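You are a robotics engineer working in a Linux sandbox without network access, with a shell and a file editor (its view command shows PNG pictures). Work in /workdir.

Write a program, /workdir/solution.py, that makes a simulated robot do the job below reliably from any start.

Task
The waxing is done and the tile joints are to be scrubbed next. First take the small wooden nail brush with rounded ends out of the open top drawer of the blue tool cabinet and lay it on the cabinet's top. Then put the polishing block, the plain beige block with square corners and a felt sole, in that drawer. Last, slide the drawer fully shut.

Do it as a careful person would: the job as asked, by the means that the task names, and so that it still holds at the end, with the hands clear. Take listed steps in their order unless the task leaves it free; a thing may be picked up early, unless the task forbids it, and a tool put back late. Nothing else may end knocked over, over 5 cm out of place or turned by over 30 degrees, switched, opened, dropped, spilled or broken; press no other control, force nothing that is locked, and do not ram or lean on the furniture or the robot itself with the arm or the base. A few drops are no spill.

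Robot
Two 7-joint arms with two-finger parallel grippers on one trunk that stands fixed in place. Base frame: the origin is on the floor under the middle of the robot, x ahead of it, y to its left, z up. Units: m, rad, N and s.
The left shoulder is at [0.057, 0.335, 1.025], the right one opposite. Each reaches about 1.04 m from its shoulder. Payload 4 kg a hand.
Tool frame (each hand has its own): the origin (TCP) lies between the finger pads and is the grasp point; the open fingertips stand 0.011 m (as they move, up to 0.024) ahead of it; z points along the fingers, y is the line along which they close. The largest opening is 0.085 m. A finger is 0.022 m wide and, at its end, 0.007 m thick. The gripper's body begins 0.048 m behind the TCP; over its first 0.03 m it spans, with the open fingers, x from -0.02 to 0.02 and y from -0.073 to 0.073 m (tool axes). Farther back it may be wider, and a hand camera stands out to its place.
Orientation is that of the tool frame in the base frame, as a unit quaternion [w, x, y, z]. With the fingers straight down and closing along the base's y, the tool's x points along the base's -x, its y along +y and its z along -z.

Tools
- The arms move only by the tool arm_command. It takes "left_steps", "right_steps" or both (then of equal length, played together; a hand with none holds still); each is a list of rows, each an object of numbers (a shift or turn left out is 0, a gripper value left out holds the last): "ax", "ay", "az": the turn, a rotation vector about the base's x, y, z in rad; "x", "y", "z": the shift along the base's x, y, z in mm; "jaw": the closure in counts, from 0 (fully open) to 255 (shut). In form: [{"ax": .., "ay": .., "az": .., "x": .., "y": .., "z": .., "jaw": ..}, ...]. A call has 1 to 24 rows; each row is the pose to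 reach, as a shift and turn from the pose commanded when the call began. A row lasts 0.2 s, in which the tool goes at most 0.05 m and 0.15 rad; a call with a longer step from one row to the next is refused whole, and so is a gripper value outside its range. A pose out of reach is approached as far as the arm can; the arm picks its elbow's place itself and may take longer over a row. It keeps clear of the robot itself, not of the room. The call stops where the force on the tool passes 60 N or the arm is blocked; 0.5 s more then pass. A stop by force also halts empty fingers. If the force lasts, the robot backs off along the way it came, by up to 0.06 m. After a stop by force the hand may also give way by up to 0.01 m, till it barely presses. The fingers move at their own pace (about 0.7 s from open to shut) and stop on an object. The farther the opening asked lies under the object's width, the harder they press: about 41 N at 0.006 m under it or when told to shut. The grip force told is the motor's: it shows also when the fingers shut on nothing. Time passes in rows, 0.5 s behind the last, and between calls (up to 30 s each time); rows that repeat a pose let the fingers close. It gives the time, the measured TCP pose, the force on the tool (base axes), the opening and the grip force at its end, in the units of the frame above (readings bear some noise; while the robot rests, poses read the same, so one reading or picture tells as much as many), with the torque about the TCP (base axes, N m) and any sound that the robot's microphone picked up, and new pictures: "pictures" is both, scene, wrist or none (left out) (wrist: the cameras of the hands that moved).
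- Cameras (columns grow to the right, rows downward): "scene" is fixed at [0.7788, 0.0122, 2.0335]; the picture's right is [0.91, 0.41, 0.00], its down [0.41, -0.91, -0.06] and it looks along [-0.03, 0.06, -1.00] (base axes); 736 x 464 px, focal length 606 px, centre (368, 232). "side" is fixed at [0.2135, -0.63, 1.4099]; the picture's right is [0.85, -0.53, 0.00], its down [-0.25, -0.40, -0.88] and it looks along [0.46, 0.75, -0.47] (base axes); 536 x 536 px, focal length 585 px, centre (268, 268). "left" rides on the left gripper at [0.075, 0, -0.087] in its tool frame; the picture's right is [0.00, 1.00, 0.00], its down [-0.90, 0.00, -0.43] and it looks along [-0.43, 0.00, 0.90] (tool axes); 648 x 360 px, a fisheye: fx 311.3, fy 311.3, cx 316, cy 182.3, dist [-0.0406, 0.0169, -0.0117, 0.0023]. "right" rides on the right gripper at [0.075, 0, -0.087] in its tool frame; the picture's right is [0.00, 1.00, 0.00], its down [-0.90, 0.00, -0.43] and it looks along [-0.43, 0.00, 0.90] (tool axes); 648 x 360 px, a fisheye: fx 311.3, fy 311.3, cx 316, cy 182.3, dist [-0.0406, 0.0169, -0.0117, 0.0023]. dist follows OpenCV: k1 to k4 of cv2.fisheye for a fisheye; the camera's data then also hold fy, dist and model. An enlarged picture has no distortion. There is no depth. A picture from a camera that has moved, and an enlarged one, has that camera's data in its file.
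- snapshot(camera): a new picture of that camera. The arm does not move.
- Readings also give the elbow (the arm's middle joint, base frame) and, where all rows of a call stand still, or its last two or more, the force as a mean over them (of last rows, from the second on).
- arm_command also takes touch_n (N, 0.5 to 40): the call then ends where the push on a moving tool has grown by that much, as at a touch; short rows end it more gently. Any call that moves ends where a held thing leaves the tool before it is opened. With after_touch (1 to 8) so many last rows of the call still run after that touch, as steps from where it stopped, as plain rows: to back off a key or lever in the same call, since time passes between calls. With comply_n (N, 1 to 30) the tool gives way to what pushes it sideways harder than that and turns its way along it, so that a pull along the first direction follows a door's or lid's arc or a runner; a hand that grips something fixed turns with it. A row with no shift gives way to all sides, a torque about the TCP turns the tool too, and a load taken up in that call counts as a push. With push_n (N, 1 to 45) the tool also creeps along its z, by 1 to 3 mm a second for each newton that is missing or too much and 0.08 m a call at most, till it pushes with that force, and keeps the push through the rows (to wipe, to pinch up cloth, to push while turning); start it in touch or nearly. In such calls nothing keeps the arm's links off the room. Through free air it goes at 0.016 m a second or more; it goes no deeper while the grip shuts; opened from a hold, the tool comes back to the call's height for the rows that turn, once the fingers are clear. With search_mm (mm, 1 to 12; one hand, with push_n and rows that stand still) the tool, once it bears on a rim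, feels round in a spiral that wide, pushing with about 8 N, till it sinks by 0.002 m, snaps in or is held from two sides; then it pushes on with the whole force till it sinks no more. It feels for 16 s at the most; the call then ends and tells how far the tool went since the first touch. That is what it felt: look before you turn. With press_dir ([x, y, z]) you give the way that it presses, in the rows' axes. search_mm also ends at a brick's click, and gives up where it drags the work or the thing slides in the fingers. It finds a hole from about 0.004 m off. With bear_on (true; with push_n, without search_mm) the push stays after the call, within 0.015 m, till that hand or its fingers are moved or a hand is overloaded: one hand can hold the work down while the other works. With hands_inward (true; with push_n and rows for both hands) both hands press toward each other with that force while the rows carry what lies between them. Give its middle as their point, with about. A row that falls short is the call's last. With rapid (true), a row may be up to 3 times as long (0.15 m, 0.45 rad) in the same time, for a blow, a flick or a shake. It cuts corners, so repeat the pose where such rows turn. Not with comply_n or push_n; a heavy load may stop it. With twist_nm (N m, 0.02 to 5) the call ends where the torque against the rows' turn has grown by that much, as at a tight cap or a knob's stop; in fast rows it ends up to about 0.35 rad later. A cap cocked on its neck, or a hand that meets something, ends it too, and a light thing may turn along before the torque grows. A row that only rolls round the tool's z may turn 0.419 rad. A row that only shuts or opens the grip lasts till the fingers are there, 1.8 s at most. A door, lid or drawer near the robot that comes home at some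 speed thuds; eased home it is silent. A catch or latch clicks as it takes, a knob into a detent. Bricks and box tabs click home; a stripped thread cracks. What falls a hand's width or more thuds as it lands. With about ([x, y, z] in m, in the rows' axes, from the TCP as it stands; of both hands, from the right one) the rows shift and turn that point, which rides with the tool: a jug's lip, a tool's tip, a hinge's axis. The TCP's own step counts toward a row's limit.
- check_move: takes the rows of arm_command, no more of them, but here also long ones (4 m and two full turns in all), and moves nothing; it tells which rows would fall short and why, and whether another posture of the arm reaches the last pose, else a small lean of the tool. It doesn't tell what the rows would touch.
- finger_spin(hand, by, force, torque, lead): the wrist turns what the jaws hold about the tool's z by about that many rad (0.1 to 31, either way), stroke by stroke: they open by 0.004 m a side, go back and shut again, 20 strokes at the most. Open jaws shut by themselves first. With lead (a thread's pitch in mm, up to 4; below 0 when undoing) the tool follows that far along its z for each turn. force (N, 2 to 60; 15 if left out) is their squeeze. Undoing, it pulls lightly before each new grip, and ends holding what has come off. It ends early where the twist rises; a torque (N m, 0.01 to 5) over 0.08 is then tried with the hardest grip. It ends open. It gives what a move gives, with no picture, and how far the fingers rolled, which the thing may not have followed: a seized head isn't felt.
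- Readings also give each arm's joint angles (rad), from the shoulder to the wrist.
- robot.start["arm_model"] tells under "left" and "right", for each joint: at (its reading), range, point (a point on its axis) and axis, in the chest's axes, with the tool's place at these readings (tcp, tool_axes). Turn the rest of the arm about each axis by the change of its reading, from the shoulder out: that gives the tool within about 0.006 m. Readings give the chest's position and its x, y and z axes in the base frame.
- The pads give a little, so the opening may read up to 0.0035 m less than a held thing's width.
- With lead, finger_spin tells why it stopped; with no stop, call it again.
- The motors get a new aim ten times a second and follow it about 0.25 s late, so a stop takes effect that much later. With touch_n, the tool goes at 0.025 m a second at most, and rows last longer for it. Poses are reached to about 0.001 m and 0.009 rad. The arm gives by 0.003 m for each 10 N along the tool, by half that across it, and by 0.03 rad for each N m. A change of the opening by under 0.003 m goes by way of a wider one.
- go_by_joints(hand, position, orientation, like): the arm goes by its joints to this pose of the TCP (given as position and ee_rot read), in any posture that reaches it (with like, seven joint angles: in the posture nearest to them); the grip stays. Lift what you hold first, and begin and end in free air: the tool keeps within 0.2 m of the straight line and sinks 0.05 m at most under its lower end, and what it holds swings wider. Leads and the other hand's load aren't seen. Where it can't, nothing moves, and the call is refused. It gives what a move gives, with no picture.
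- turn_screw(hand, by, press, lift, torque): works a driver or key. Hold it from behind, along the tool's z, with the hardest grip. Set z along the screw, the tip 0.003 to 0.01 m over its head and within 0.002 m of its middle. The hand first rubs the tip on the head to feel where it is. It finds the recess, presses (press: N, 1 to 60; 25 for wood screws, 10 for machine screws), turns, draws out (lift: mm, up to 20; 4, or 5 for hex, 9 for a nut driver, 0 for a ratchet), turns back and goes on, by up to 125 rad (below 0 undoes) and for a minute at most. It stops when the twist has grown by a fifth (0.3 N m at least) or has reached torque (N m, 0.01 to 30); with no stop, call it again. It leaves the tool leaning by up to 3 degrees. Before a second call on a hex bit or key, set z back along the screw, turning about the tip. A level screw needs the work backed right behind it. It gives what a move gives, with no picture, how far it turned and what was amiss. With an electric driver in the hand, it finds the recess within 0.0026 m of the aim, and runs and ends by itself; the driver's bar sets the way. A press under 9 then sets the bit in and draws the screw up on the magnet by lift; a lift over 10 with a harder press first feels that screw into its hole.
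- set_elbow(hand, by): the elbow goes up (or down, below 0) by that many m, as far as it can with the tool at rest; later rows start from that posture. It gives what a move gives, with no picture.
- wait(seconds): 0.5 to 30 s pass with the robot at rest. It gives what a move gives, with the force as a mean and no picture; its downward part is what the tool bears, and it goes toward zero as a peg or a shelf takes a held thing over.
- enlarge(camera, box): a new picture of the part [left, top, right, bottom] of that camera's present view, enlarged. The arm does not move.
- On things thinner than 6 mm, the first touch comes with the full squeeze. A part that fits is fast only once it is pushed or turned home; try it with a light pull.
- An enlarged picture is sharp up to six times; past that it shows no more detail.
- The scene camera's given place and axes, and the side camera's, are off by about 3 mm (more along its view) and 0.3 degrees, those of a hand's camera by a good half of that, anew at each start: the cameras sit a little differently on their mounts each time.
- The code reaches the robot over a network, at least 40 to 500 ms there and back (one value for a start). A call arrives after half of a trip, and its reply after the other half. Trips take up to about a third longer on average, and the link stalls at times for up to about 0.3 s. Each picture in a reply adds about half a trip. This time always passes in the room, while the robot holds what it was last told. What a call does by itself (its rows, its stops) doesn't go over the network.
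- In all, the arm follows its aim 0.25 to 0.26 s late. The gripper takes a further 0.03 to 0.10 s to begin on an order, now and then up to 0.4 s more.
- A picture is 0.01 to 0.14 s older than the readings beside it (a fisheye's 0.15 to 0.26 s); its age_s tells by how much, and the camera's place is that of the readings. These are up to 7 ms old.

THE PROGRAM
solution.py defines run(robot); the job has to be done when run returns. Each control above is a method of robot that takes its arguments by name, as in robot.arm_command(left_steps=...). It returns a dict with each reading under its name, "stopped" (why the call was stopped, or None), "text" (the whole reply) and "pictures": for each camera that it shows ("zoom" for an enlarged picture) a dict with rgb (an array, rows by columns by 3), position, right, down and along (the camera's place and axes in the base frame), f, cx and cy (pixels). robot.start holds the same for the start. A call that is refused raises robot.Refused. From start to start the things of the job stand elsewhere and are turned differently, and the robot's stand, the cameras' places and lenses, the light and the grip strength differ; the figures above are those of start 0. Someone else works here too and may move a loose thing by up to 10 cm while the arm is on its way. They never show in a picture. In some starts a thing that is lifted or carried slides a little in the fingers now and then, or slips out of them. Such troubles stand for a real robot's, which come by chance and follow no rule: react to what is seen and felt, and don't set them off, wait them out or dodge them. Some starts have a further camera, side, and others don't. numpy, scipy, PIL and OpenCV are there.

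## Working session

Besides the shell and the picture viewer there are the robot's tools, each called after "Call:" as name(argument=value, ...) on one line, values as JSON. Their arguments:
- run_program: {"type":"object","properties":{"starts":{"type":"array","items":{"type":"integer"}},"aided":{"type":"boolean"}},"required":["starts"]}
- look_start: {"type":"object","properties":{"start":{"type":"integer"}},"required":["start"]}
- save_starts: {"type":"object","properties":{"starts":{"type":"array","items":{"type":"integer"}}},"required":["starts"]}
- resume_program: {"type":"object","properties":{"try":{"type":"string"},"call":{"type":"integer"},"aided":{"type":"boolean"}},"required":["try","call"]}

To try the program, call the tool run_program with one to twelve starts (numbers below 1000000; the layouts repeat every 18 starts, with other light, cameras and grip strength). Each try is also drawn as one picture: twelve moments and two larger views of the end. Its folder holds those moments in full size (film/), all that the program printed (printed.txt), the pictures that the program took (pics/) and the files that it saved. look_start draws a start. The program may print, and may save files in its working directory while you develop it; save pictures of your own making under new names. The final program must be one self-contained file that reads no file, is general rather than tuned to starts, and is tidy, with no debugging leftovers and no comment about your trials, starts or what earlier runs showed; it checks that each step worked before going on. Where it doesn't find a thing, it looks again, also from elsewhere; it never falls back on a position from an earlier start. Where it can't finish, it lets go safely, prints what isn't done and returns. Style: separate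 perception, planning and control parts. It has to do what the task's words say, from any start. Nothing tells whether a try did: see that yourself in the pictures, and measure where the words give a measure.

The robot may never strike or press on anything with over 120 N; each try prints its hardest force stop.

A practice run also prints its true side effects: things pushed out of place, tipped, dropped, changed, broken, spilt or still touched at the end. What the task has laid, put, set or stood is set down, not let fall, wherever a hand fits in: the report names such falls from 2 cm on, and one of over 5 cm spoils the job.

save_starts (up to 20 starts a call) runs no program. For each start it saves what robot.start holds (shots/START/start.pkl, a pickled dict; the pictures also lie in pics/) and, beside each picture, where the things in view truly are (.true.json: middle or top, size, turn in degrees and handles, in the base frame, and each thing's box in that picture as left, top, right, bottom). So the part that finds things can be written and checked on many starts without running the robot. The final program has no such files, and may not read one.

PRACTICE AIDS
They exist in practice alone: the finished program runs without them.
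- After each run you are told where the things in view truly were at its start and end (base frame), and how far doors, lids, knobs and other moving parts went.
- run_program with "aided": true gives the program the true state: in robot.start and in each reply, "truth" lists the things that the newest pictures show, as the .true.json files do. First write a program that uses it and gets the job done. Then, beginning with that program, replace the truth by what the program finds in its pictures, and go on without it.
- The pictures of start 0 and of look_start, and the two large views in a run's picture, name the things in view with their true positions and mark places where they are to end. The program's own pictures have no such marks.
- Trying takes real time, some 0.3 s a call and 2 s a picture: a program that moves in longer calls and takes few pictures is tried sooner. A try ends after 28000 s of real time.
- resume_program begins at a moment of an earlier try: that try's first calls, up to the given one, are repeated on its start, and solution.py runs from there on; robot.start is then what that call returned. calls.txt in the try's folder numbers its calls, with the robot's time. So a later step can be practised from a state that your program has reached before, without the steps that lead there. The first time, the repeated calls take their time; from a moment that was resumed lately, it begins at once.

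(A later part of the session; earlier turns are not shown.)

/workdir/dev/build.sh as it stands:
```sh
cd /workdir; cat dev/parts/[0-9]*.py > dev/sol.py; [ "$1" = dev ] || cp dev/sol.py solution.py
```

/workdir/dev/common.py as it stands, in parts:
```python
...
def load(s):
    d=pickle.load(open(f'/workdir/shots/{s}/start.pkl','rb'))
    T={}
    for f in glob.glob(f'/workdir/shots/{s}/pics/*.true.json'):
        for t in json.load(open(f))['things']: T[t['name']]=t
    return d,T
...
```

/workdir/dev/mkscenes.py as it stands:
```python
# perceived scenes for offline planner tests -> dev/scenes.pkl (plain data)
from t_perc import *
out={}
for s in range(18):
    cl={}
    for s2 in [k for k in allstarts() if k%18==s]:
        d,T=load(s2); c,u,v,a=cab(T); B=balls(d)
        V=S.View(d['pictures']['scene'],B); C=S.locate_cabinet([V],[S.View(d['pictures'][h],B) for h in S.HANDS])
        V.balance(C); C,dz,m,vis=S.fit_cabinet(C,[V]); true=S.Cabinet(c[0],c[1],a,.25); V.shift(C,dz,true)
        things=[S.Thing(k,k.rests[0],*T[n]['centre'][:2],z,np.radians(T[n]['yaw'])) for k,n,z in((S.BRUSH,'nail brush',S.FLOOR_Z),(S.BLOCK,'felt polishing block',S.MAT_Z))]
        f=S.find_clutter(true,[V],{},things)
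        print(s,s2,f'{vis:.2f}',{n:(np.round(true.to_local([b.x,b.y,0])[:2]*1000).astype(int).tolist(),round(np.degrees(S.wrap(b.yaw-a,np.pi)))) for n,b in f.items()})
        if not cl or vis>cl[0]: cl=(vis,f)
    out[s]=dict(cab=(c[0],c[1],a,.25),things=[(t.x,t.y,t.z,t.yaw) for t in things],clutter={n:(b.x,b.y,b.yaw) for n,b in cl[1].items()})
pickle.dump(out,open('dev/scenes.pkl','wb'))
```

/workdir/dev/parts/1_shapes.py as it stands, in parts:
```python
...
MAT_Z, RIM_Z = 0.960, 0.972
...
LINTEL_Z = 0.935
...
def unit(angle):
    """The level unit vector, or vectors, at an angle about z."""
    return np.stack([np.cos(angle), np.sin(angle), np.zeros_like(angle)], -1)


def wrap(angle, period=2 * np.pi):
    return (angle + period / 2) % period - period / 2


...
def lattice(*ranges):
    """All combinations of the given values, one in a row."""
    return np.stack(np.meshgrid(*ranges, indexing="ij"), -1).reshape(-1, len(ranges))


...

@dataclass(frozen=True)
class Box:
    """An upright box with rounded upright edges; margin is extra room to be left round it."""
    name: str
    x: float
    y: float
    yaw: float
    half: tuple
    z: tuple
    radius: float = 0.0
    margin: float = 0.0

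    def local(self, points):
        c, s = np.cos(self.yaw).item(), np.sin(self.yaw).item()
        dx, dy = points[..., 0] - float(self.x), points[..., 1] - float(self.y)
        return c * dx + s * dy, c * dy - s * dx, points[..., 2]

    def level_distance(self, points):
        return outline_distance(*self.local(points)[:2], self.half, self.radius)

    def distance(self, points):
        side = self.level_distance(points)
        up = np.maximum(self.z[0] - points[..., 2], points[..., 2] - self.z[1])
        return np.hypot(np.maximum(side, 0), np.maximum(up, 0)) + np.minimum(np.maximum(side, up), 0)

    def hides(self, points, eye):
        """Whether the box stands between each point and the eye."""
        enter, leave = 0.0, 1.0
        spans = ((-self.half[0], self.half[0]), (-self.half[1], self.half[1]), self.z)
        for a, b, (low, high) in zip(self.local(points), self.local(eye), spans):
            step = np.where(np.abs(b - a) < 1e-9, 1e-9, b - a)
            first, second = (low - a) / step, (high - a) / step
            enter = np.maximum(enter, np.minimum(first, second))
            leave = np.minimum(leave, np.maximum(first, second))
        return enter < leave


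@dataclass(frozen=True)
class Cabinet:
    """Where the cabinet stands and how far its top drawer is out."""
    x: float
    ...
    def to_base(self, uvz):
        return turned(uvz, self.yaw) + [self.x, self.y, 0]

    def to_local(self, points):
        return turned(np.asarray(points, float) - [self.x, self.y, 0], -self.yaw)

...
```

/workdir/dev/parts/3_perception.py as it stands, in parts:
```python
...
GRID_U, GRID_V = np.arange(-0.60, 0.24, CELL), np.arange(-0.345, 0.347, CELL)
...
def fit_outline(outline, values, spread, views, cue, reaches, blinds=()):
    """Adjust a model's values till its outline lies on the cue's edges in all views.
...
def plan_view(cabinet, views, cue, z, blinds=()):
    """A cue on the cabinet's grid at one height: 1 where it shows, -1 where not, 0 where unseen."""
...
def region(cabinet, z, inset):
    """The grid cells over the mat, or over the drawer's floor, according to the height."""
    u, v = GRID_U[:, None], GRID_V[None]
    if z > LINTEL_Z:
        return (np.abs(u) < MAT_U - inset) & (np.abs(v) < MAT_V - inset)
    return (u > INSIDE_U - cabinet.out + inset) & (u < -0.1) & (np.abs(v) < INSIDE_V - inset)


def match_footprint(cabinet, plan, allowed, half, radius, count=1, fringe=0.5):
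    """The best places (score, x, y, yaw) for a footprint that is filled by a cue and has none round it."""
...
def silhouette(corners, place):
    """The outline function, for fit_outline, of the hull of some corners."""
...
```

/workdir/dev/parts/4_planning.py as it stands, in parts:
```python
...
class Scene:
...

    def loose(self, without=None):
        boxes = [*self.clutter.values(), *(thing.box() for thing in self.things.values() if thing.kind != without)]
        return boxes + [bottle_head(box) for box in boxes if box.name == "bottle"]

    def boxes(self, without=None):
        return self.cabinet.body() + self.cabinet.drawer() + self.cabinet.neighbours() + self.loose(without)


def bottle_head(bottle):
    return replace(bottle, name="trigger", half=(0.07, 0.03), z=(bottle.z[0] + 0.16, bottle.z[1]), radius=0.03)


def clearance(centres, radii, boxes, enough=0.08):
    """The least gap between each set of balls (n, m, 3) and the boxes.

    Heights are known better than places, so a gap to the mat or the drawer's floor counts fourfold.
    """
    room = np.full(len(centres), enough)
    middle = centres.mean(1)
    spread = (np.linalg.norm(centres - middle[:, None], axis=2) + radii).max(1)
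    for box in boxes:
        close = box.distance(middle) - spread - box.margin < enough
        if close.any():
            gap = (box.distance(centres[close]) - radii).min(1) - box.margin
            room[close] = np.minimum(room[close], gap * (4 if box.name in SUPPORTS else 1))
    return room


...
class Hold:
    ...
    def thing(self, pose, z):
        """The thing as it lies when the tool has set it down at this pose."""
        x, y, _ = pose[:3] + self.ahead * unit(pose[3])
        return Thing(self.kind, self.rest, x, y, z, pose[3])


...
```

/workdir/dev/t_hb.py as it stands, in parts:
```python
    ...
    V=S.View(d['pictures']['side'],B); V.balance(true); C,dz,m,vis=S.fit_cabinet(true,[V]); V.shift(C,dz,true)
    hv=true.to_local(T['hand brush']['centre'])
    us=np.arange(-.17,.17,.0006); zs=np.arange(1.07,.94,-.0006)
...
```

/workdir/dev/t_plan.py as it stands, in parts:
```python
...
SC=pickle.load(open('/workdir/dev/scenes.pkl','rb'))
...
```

View /workdir/dev/m0.png

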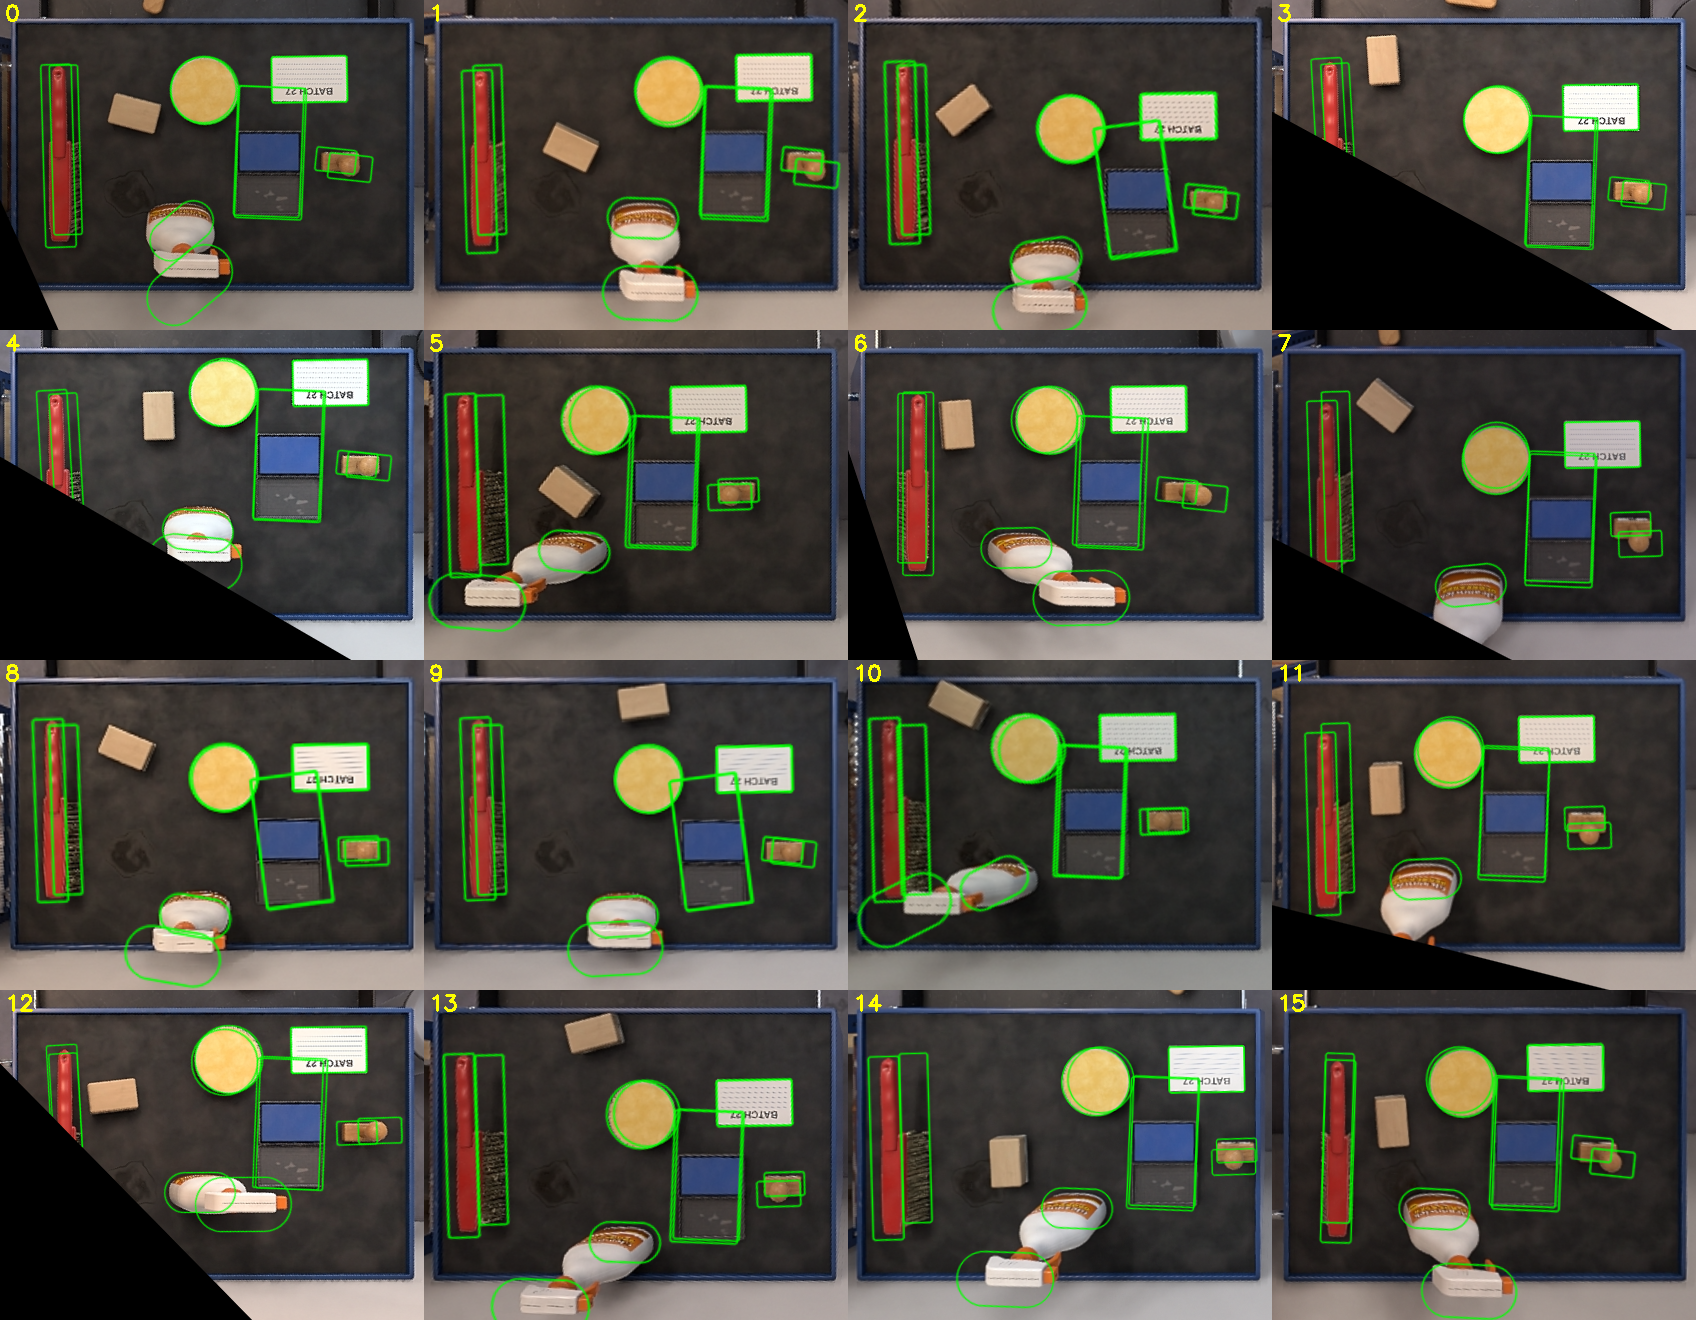

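```bash
cd /workdir; sed -i "s/    if s==0: print.*//; s/hv=true.to_local(T\['hand brush'\]\['centre'\])/hv=np.array([-.007,-.249,1.0])/" dev/t_hb.py; python dev/t_hb.py; python -c "
import sys; sys.path.insert(0,'dev')
from common import *
d,T=load(17)
for t in T.values(): print(t)"
```

```text
{'name': 'nail brush', 'centre': [0.485, -0.438, 0.869], 'size': [0.095, 0.036, 0.034], 'yaw': 129.0, 'tilt': 0, 'foot_top_z': [0.852, 0.886], 'box': [53, 115, 91, 168]}
{'name': 'cabinet top', 'top': [0.5, -0.718, 0.96], 'size': [0.656, 0.436], 'yaw': 180.0}
{'name': 'felt polishing block', 'centre': [0.339, -0.878, 0.976], 'size': [0.08, 0.05, 0.032], 'yaw': -152.0, 'tilt': 0, 'foot_top_z': [0.96, 0.992]}
{'name': 'top cabinet drawer inside', 'top': [0.5, -0.459, 0.852], 'size': [0.6, 0.402], 'yaw': -180.0}
{'name': 'top cabinet drawer', 'centre': [0.5, -0.369, 0.872], 'handles': [[0.5, -0.206, 0.912]], 'moves': 'slides', 'axis': [0.0, 1.0, 0.0], 'now': 0.25, 'shut_open': [0.0, 0.375], 'box': [-14, -121, 255, 336]}
{'name': 'paste wax tin', 'centre': [0.52, -0.671, 0.974], 'size': [0.11, 0.11, 0.029], 'yaw': -90.0, 'tilt': 0, 'foot_top_z': [0.96, 0.989], 'box': [-22, 158, -1, 222]}
{'name': 'hand brush', 'centre': [0.25, -0.71, 0.999], 'size': [0.284, 0.036, 0.078], 'yaw': -90.0, 'tilt': 0, 'foot_top_z': [0.96, 1.038], 'handles': [[0.25, -0.625, 1.023]]}
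```

View /workdir/dev/m0.png

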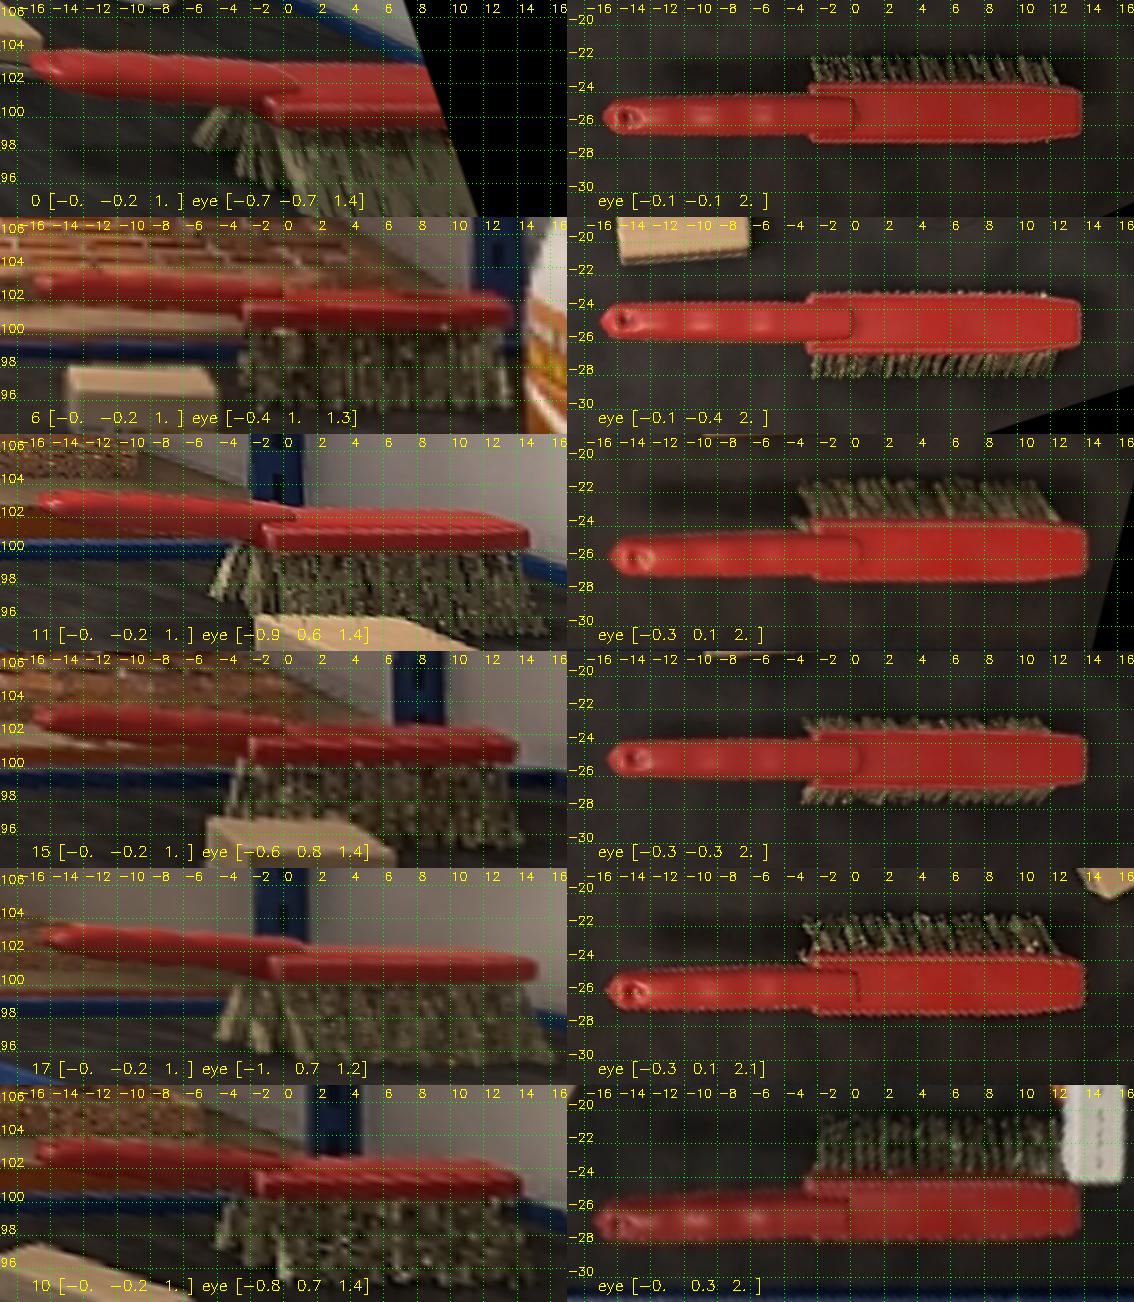

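```bash
cd /workdir; python - <<'E'
p='dev/parts/3_perception.py'; s=open(p).read()
a=s.index("@dataclass(frozen=True)\nclass Clutter:")
s=s[:a]+'''def rough_place(item, cabinet, plan, allowed):
    """The score and the place (x, y, yaw) where the item's cue is best matched."""
    (score, *place), = match_footprint(cabinet, plan, allowed, item.seen_half, item.seen_radius)
    return score, place


def fit_clutter(item, place, views):
    """The item set on its outline, from several rough places and turns. Gives the fit and the place."""
    outlines = [silhouette(corners, by_place) for corners in item.hulls]

    def outline(values, view):
        return np.vstack([each(values, view)[0] for each in outlines]), by_place

    fits, count = [], item.tries
    for turn, (dx, dy, _) in zip(np.arange(count) * 2 * np.pi / count, item.blur / 2 * unit(np.arange(count) * 2.4)):
        values, matched, _ = fit_outline(outline, [place[0] + dx, place[1] + dy, place[2] + turn, MAT_Z],
                                         [item.blur, item.blur, 15 * item.blur, 0.0003], views, item.edge_cue,
                                         np.geomspace(item.blur, 0.003, 6))
        fits.append((matched, tuple(values[:3])))
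    return max(fits)


def find_clutter(cabinet, views, known, things):
    """The places (x, y, yaw) of the other things on the top, by name. What is hidden stays where it was seen."""
    found, taken = {}, [thing.box() for thing in things if thing.z > LINTEL_Z]
    cells = cabinet.to_base(lattice(GRID_U, GRID_V, [MAT_Z]).reshape(len(GRID_U), -1, 3))
    for item in CLUTTER.values():
        plan = np.mean([plan_view(cabinet, views, item.cue, MAT_Z + level) for level in item.levels], 0)
        allowed = region(cabinet, MAT_Z, 0.8 * item.seen_half[1])
        for box in taken:
            allowed &= box.level_distance(cells) > 0.01
        score, place = rough_place(item, cabinet, plan, allowed)
        before = known.get(item.name)
        if before is not None:
            there = plan[Box("", *before, item.seen_half, (0, 0), item.seen_radius).level_distance(cells) < 0]
            if score < 0.45 or ((there == 0).mean() > 0.15 and there.mean() > -0.15):
                score, found[item.name] = 0.0, before
        if score > 0.25:
            found[item.name] = fit_clutter(item, place, views)[1] if item.hulls else tuple(place)
        if item.name in found and item.name != "ink pad":
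            taken += item.boxes(found[item.name])
    return found


'''
open(p,'w').write(s)
p='dev/parts/1_shapes.py'; s=open(p).read()
s=s.rstrip()+'''


@dataclass(frozen=True)
class Clutter:
    """Something else that stands on the top.

    It shows by a cue over a footprint at some heights, and takes the room of its parts, each
    (offset along it, half size, heights, corner radius). One with hulls is then set on their
    outline, from so many tries round a rough place that may be off by the blur.
    """
    name: str
    cue: str
    levels: tuple
    seen_half: tuple
    seen_radius: float
    parts: tuple
    margin: float = 0.0
    hulls: tuple = ()
    edge_cue: str = ""
    tries: int = 1
    blur: float = 0.0

    def boxes(self, place):
        x, y, yaw = place
        return [Box(self.name, x + offset * np.cos(yaw), y + offset * np.sin(yaw), yaw, half,
                    (MAT_Z + low, MAT_Z + high), radius, self.margin) for offset, half, (low, high), radius in self.parts]


def oval(half_x, half_y, z):
    return unit(np.linspace(0, 2 * np.pi, 24, endpoint=False)) * [half_x, half_y, 0] + [0, 0, z]


CLUTTER = {item.name: item for item in (
    Clutter("tin", "yellow", (0.027,), (0.052, 0.052), 0.052, ((0, (0.056, 0.056), (0, 0.030), 0.056),)),
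    Clutter("hand brush", "red", (0.062,), (0.140, 0.016), 0.004,
            ((0.062, (0.081, 0.019), (0, 0.066), 0.004), (-0.068, (0.075, 0.013), (0.045, 0.079), 0.008)), 0.002,
            (lattice((-0.018, 0.140), (-0.017, 0.017), (0.043, 0.058)),
             np.vstack([lattice([-0.137], (-0.009, 0.009), (0.064, 0.074)), lattice([0], (-0.009, 0.009), (0.05, 0.064))])),
            "red", 2, 0.008),
    Clutter("card", "white", (0.0,), (0.063, 0.038), 0.004, ((0, (0.064, 0.039), (0, 0.001), 0.004),)),
    Clutter("ink pad", "blue", (0.012,), (0.047, 0.029), 0.004, ((0, (0.056, 0.110), (0, 0.017), 0.004),)),
    Clutter("bottle", "bottle", (0.01, 0.04, 0.07, 0.10, 0.13), (0.033, 0.033), 0.033,
            ((0, (0.058, 0.034), (0, 0.2), 0.034), (0, (0.07, 0.03), (0.16, 0.275), 0.03)), 0.008,
            (np.vstack([oval(0.056, 0.031, 0.004), oval(0.056, 0.031, 0.11), oval(0.014, 0.014, 0.205)]),),
            "light", 8, 0.04),
    Clutter("stamp", "wood", (0.02, 0.03), (0.030, 0.015), 0.004, ((0, (0.034, 0.020), (0, 0.080), 0.004),), 0.002))}


'''
open(p,'w').write(s)
p='dev/parts/4_planning.py'; s=open(p).read()
a=s.index("    def loose(self"); b=s.index("    def boxes(self, without")
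s=s[:a]+'''    def loose(self, without=None):
        return ([box for name, place in self.clutter.items() for box in CLUTTER[name].boxes(place)]
                + [thing.box() for thing in self.things.values() if thing.kind != without])

'''+s[b:]
a=s.index("def bottle_head"); b=s.index("def clearance")
s=s[:a]+s[b:]
open(p,'w').write(s)
p='dev/mkscenes.py'; s=open(p).read()
s=s.replace("print(s,s2,f'{vis:.2f}',{n:(np.round(true.to_local([b.x,b.y,0])[:2]*1000).astype(int).tolist(),round(np.degrees(S.wrap(b.yaw-a,np.pi)))) for n,b in f.items()})","print(s,s2,f'{vis:.2f}',{n:(np.round(true.to_local([*b[:2],0])[:2]*1000).astype(int).tolist(),round(np.degrees(S.wrap(b[2]-a)),1).item()) for n,b in f.items() if n in('hand brush','bottle','card')})")
s=s.replace("clutter={n:(b.x,b.y,b.yaw) for n,b in cl[1].items()}","clutter=cl[1]")
open(p,'w').write(s)
p='dev/t_plan.py'; s=open(p).read()
a=s.index("    e=SC[s]"); b=s.index("    th={")
s=s[:a]+'''    e=SC[s]; cabn=S.Cabinet(*e['cab']); cl=dict(e['clutter'])
    c=cabn.to_local([*cl['tin'][:2],0]); x,y,_=cabn.to_base(c+[.219,-.041,0]); cl['bottle']=(x,y,cabn.yaw+np.pi/2)
'''+s[b:]
open(p,'w').write(s)
E
sh dev/build.sh dev; python dev/mkscenes.py; python dev/t_plan.py | grep -v "park\|look"
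```

```text
0 0 0.96 {'hand brush': ([-7, -251], 0.1), 'card': ([-126, 165], 90.9), 'bottle': ([131, -52], -49.6)}
0 18 0.69 {'hand brush': ([-10, -251], 0.2), 'card': ([-126, 165], 90.9), 'bottle': ([112, -59], -87.0)}
0 108 1.00 {'hand brush': ([-9, -251], -0.3), 'card': ([-129, 165], 90.9), 'bottle': ([111, -57], -90.9)}
1 1 1.00 {'hand brush': ([-5, -252], 0.2), 'card': ([-129, 234], 90.9), 'bottle': ([110, 11], 88.2)}
1 19 1.00 {'hand brush': ([-5, -252], -0.1), 'card': ([-126, 234], 90.9), 'bottle': ([112, 13], 87.5)}
1 109 1.00 {'hand brush': ([-6, -252], -0.3), 'card': ([-126, 234], 90.9), 'bottle': ([120, 1], -98.7)}
2 2 1.00 {'hand brush': ([-6, -252], 0.2), 'card': ([-63, 201], 90.9), 'bottle': ([180, -24], 98.2)}
2 20 0.81 {'hand brush': ([-9, -252], -0.0), 'card': ([-63, 198], 90.9), 'bottle': ([179, -24], 100.2)}
2 110 1.00 {'hand brush': ([-4, -253], 0.1), 'card': ([-63, 201], 90.9), 'bottle': ([179, -22], 88.7)}
3 3 0.63 {'hand brush': ([-10, -247], 0.8), 'card': ([-78, 198], 90.9)}
3 21 1.00 {'hand brush': ([-8, -251], -0.1), 'card': ([-78, 201], 90.9), 'bottle': ([161, -20], -91.3)}
3 111 1.00 {'hand brush': ([-8, -252], 0.1), 'card': ([-78, 201], 90.9), 'bottle': ([162, -20], -89.5)}
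4 4 0.69 {'hand brush': ([-8, -251], -0.1), 'card': ([-171, 201], 90.9), 'bottle': ([81, -25], 84.0)}
4 22 1.00 {'hand brush': ([-7, -251], -0.2), 'card': ([-174, 201], 90.9), 'bottle': ([69, -23], -93.4)}
4 112 0.94 {'hand brush': ([-5, -251], 0.5), 'card': ([-171, 201], 90.9), 'bottle': ([66, -22], -90.5)}
5 5 1.00 {'hand brush': ([-7, -251], -0.1), 'card': ([-126, 123], 90.9), 'bottle': ([113, -100], -93.2)}
5 23 0.83 {'hand brush': ([-11, -251], -0.2), 'card': ([-126, 123], 90.9), 'bottle': ([113, -101], -90.3)}
5 113 1.00 {'hand brush': ([-6, -253], 0.2), 'card': ([-129, 120], 90.9), 'bottle': ([112, -102], 88.1)}
6 6 0.89 {'hand brush': ([-8, -251], 0.6), 'card': ([-126, 150], 90.9), 'bottle': ([110, -75], -88.2)}
6 24 1.00 {'hand brush': ([-6, -252], 0.0), 'card': ([-126, 153], 90.9), 'bottle': ([117, -78], -98.2)}
6 114 0.96 {'hand brush': ([-7, -252], 0.1), 'card': ([-126, 153], 90.9), 'bottle': ([125, -73], -117.1)}
7 7 0.85 {'hand brush': ([-7, -252], -0.1), 'card': ([-66, 201], 90.9), 'bottle': ([174, -23], -81.9)}
7 25 0.88 {'hand brush': ([-7, -249], 0.4), 'card': ([-66, 201], 90.9), 'bottle': ([176, -17], -85.5)}
7 115 1.00 {'hand brush': ([-4, -254], 0.2), 'card': ([-69, 201], 90.9), 'bottle': ([170, -19], 88.3)}
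8 8 1.00 {'hand brush': ([-8, -250], -0.6), 'card': ([-78, 201], 90.9), 'bottle': ([173, -23], -116.3)}
8 26 0.98 {'hand brush': ([-8, -251], 0.2), 'card': ([-78, 201], 90.9), 'bottle': ([159, -23], -89.9)}
8 116 1.00 {'hand brush': ([-4, -252], 0.0), 'card': ([-78, 201], 90.9), 'bottle': ([168, -30], -100.6)}
9 9 1.00 {'hand brush': ([-6, -252], 0.1), 'card': ([-75, 201], 90.9), 'bottle': ([176, -23], -86.7)}
9 27 1.00 {'hand brush': ([-11, -250], -0.3), 'card': ([-78, 198], 90.9), 'bottle': ([161, -28], 94.0)}
9 117 1.00 {'hand brush': ([-7, -251], -0.3), 'card': ([-75, 201], 90.9), 'bottle': ([162, -21], 89.0)}
10 10 1.00 {'hand brush': ([-10, -253], -0.0), 'card': ([-129, 132], 90.9), 'bottle': ([118, -109], -62.5)}
10 28 1.00 {'hand brush': ([-11, -253], -0.1), 'card': ([-126, 132], 90.9), 'bottle': ([118, -112], -62.8)}
10 100 1.00 {'hand brush': ([-5, -253], -0.1), 'card': ([-126, 132], 90.9), 'bottle': ([111, -85], -93.4)}
11 11 0.88 {'hand brush': ([-7, -252], -0.1), 'card': ([-126, 123], 90.9), 'bottle': ([112, -99], -87.1)}
11 29 0.70 {'hand brush': ([-9, -247], 178.6), 'card': ([-126, 123], 90.9), 'bottle': ([114, -96], -88.2)}
11 101 0.88 {'hand brush': ([-7, -251], -0.2), 'card': ([-126, 123], 90.9), 'bottle': ([111, -99], 92.3)}
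12 12 0.70 {'hand brush': ([-9, -246], 178.9), 'card': ([-159, 198], 90.9), 'bottle': ([83, -21], -89.3)}
12 30 0.72 {'hand brush': ([-9, -251], -0.1), 'card': ([126, -18], 87.3), 'bottle': ([-157, 184], -62.2)}
12 102 1.00 {'hand brush': ([-6, -253], -0.1), 'card': ([-159, 201], 90.9), 'bottle': ([80, -21], -92.0)}
13 13 1.00 {'hand brush': ([-6, -252], 0.0), 'card': ([-69, 201], 90.9), 'bottle': ([168, -19], -91.5)}
13 31 1.00 {'hand brush': ([-8, -250], -0.2), 'card': ([-69, 201], 90.9), 'bottle': ([168, -20], -90.4)}
13 103 1.00 {'hand brush': ([-6, -250], 0.0), 'card': ([-69, 201], 90.9), 'bottle': ([169, -21], 86.1)}
14 14 1.00 {'hand brush': ([-8, -251], -0.2), 'card': ([-126, 249], 90.9), 'bottle': ([111, 29], -91.8)}
14 32 1.00 {'hand brush': ([-6, -253], -0.0), 'card': ([-129, 249], 90.9), 'bottle': ([110, 27], 88.1)}
14 104 1.00 {'hand brush': ([-7, -251], -0.0), 'card': ([-129, 249], 90.9), 'bottle': ([113, 27], -96.0)}
15 15 1.00 {'hand brush': ([-5, -249], -0.5), 'card': ([-129, 138], 90.9), 'bottle': ([111, -85], -92.0)}
15 33 0.80 {'hand brush': ([-8, -251], 0.3), 'card': ([-126, 138], 90.9), 'bottle': ([112, -87], 90.8)}
15 105 0.75 {'hand brush': ([-9, -251], 1.1), 'card': ([-126, 138], 90.9), 'bottle': ([114, -85], 91.9)}
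16 16 0.92 {'hand brush': ([-8, -250], -0.3), 'card': ([-180, 201], 90.9), 'bottle': ([66, -6], -82.2)}
16 34 0.75 {'hand brush': ([-9, -251], 0.4), 'card': ([-180, 198], 90.9), 'bottle': ([55, -21], 90.2)}
16 106 0.96 {'hand brush': ([-8, -250], 0.1), 'card': ([-180, 198], 90.9), 'bottle': ([67, -12], -83.9)}
17 17 0.94 {'hand brush': ([-7, -252], 0.1), 'card': ([-66, 201], 90.9), 'bottle': ([173, -23], 98.1)}
17 35 0.90 {'hand brush': ([-6, -252], 0.1), 'card': ([-66, 201], 90.9), 'bottle': ([172, -22], -82.2)}
17 107 0.91 {'hand brush': ([-6, -253], 0.2), 'card': ([-66, 201], 90.9), 'bottle': ([169, -21], 96.4)}
0
   block r c2.2 yaw45 sk-30 t38 r-9 ah5 z31 o85 -> [-303. -197.] yaw23 h1.043 mc0.3 1.0s True
   brush l c1.4 yaw-17 sk0 t15 r0 ah15 z40 o61 -> [-162.  284.] yaw4 h1.015 mc0.0 1.3s True
1
   block r c2.4 yaw34 sk-30 t53 r0 ah6 z36 o85 -> [-304. -109.] yaw34 h1.046 mc0.5 0.8s True
   brush l c0.8 yaw-38 sk0 t30 r0 ah4 z29 o61 -> [-161.  -71.] yaw-65 h1.006 mc0.0 1.3s True
2
   block l c1.6 yaw-51 sk0 t53 r0 ah18 z25 o75 -> [-311.  -77.] yaw-48 h1.017 mc0.4 1.9s True
   brush r c2.7 yaw131 sk-20 t45 r-9 ah19 z31 o71 -> [-170.   30.] yaw53 h1.029 mc0.3 2.1s True
3
   block r c0.4 yaw-6 sk-10 t38 r0 ah5 z27 o85 -> [-303. -182.] yaw27 h1.037 mc0.0 1.4s True
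   brush l c1.9 yaw62 sk-20 t53 r-9 ah20 z29 o71 -> [-163.  -33.] yaw-37 h1.042 mc0.1 1.6s True
4
   block l c0.9 yaw2 sk0 t38 r0 ah5 z38 o75 -> [-303.  -58.] yaw-28 h1.048 mc0.0 1.5s True
   brush r c1.7 yaw87 sk-0 t53 r0 ah6 z26 o61 -> [  -9. -150.] yaw-2 h1.031 mc0.2 3.7s True
5
   block r c2.1 yaw32 sk-20 t53 r0 ah6 z36 o85 -> [-304.  -93.] yaw32 h1.041 mc0.5 0.6s True
   brush l c0.9 yaw-121 sk10 t22 r0 ah3 z29 o71 -> [-138.  255.] yaw2 h1.041 mc0.2 2.5s True
6
   block l c3.1 yaw-16 sk-20 t53 r-9 ah27 z29 o75 -> [-316.  -99.] yaw-50 h1.041 mc0.3 2.0s True
   brush l c3.6 yaw-136 sk-10 t22 r9 ah28 z33 o71 -> [-163.  269.] yaw3 h1.045 mc1.0 3.2s True
7
   block r c2.7 yaw61 sk10 t30 r-18 ah4 z35 o85 -> [-302.  -92.] yaw30 h1.048 mc0.0 1.1s True
   brush l c0.6 yaw8 sk0 t38 r0 ah5 z29 o61 -> [-140.  -58.] yaw-21 h0.987 mc0.1 1.5s True
8
   block r c1.2 yaw47 sk-20 t30 r-9 ah4 z32 o85 -> [-302.  -77.] yaw33 h1.026 mc0.1 1.1s True
   brush l c1.1 yaw-12 sk0 t22 r0 ah3 z29 o61 -> [-161.  122.] yaw-54 h1.041 mc0.0 1.6s True
9
   block r c1.9 yaw78 sk-20 t45 r0 ah17 z37 o85 -> [-312.  -10.] yaw38 h1.030 mc0.1 1.5s True
   brush l c2.3 yaw-145 sk30 t30 r9 ah4 z32 o71 -> [-139. -118.] yaw-26 h1.005 mc0.1 10.3s True
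10
   block r c1.4 yaw29 sk10 t15 r0 ah2 z38 o85 -> [-323.  -77.] yaw35 h1.048 mc0.1 3.2s True
   brush r c1.1 yaw68 sk10 t22 r0 ah3 z29 o61 -> [ -29. -137.] yaw9 h1.041 mc0.2 3.0s True
11
   block l c1.9 yaw-27 sk-30 t45 r0 ah6 z37 o85 -> [-304. -222.] yaw-36 h1.057 mc0.1 1.0s True
   brush l c0.8 yaw48 sk-10 t22 r0 ah3 z29 o71 -> [-138.  255.] yaw6 h1.041 mc0.0 3.6s True
12
   block l c2.8 yaw-54 sk30 t60 r0 ah7 z24 o85 -> [-303. -175.] yaw-51 h1.016 mc0.9 1.5s True
   brush l c3.2 yaw-80 sk-0 t45 r0 ah6 z28 o61 -> [-33. -14.] yaw-13 h1.040 mc0.1 2.5s True
13
   block l c2.1 yaw-75 sk0 t38 r0 ah5 z38 o75 -> [-304.  -43.] yaw-22 h1.048 mc0.0 1.3s True
   brush l c0.5 yaw-61 sk0 t38 r0 ah5 z29 o71 -> [-115. -163.] yaw-25 h1.041 mc0.0 2.2s True
14
   block r c1.6 yaw13 sk10 t60 r0 ah7 z24 o85 -> [-303.  -51.] yaw55 h1.034 mc0.5 3.2s True
   brush l c1.0 yaw-35 sk0 t38 r0 ah5 z40 o61 -> [-151. -163.] yaw-29 h1.052 mc0.0 1.6s True
15
   block l c1.4 yaw40 sk-10 t22 r-9 ah3 z32 o75 -> [-302. -103.] yaw12 h1.043 mc0.0 1.3s True
   brush l c0.5 yaw97 sk-0 t0 r0 ah0 z28 o61 -> [-135.  270.] yaw58 h1.040 mc0.0 1.9s True
16
   block l c3.9 yaw-40 sk30 t53 r9 ah6 z29 o85 -> [-305.  -28.] yaw-21 h1.003 mc1.0 1.1s True
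   brush l c2.0 yaw-13 sk10 t38 r0 ah5 z29 o71 -> [-56.   1.] yaw-13 h1.039 mc0.0 2.0s True
17
   block r c2.8 yaw-162 sk-10 t0 r9 ah11 z30 o85 -> [-326. -206.] yaw-15 h1.030 mc0.8 3.4s True
   brush r c0.7 yaw-61 sk-10 t30 r0 ah4 z29 o71 -> [-160.  -34.] yaw-9 h1.041 mc0.2 1.6s True
```

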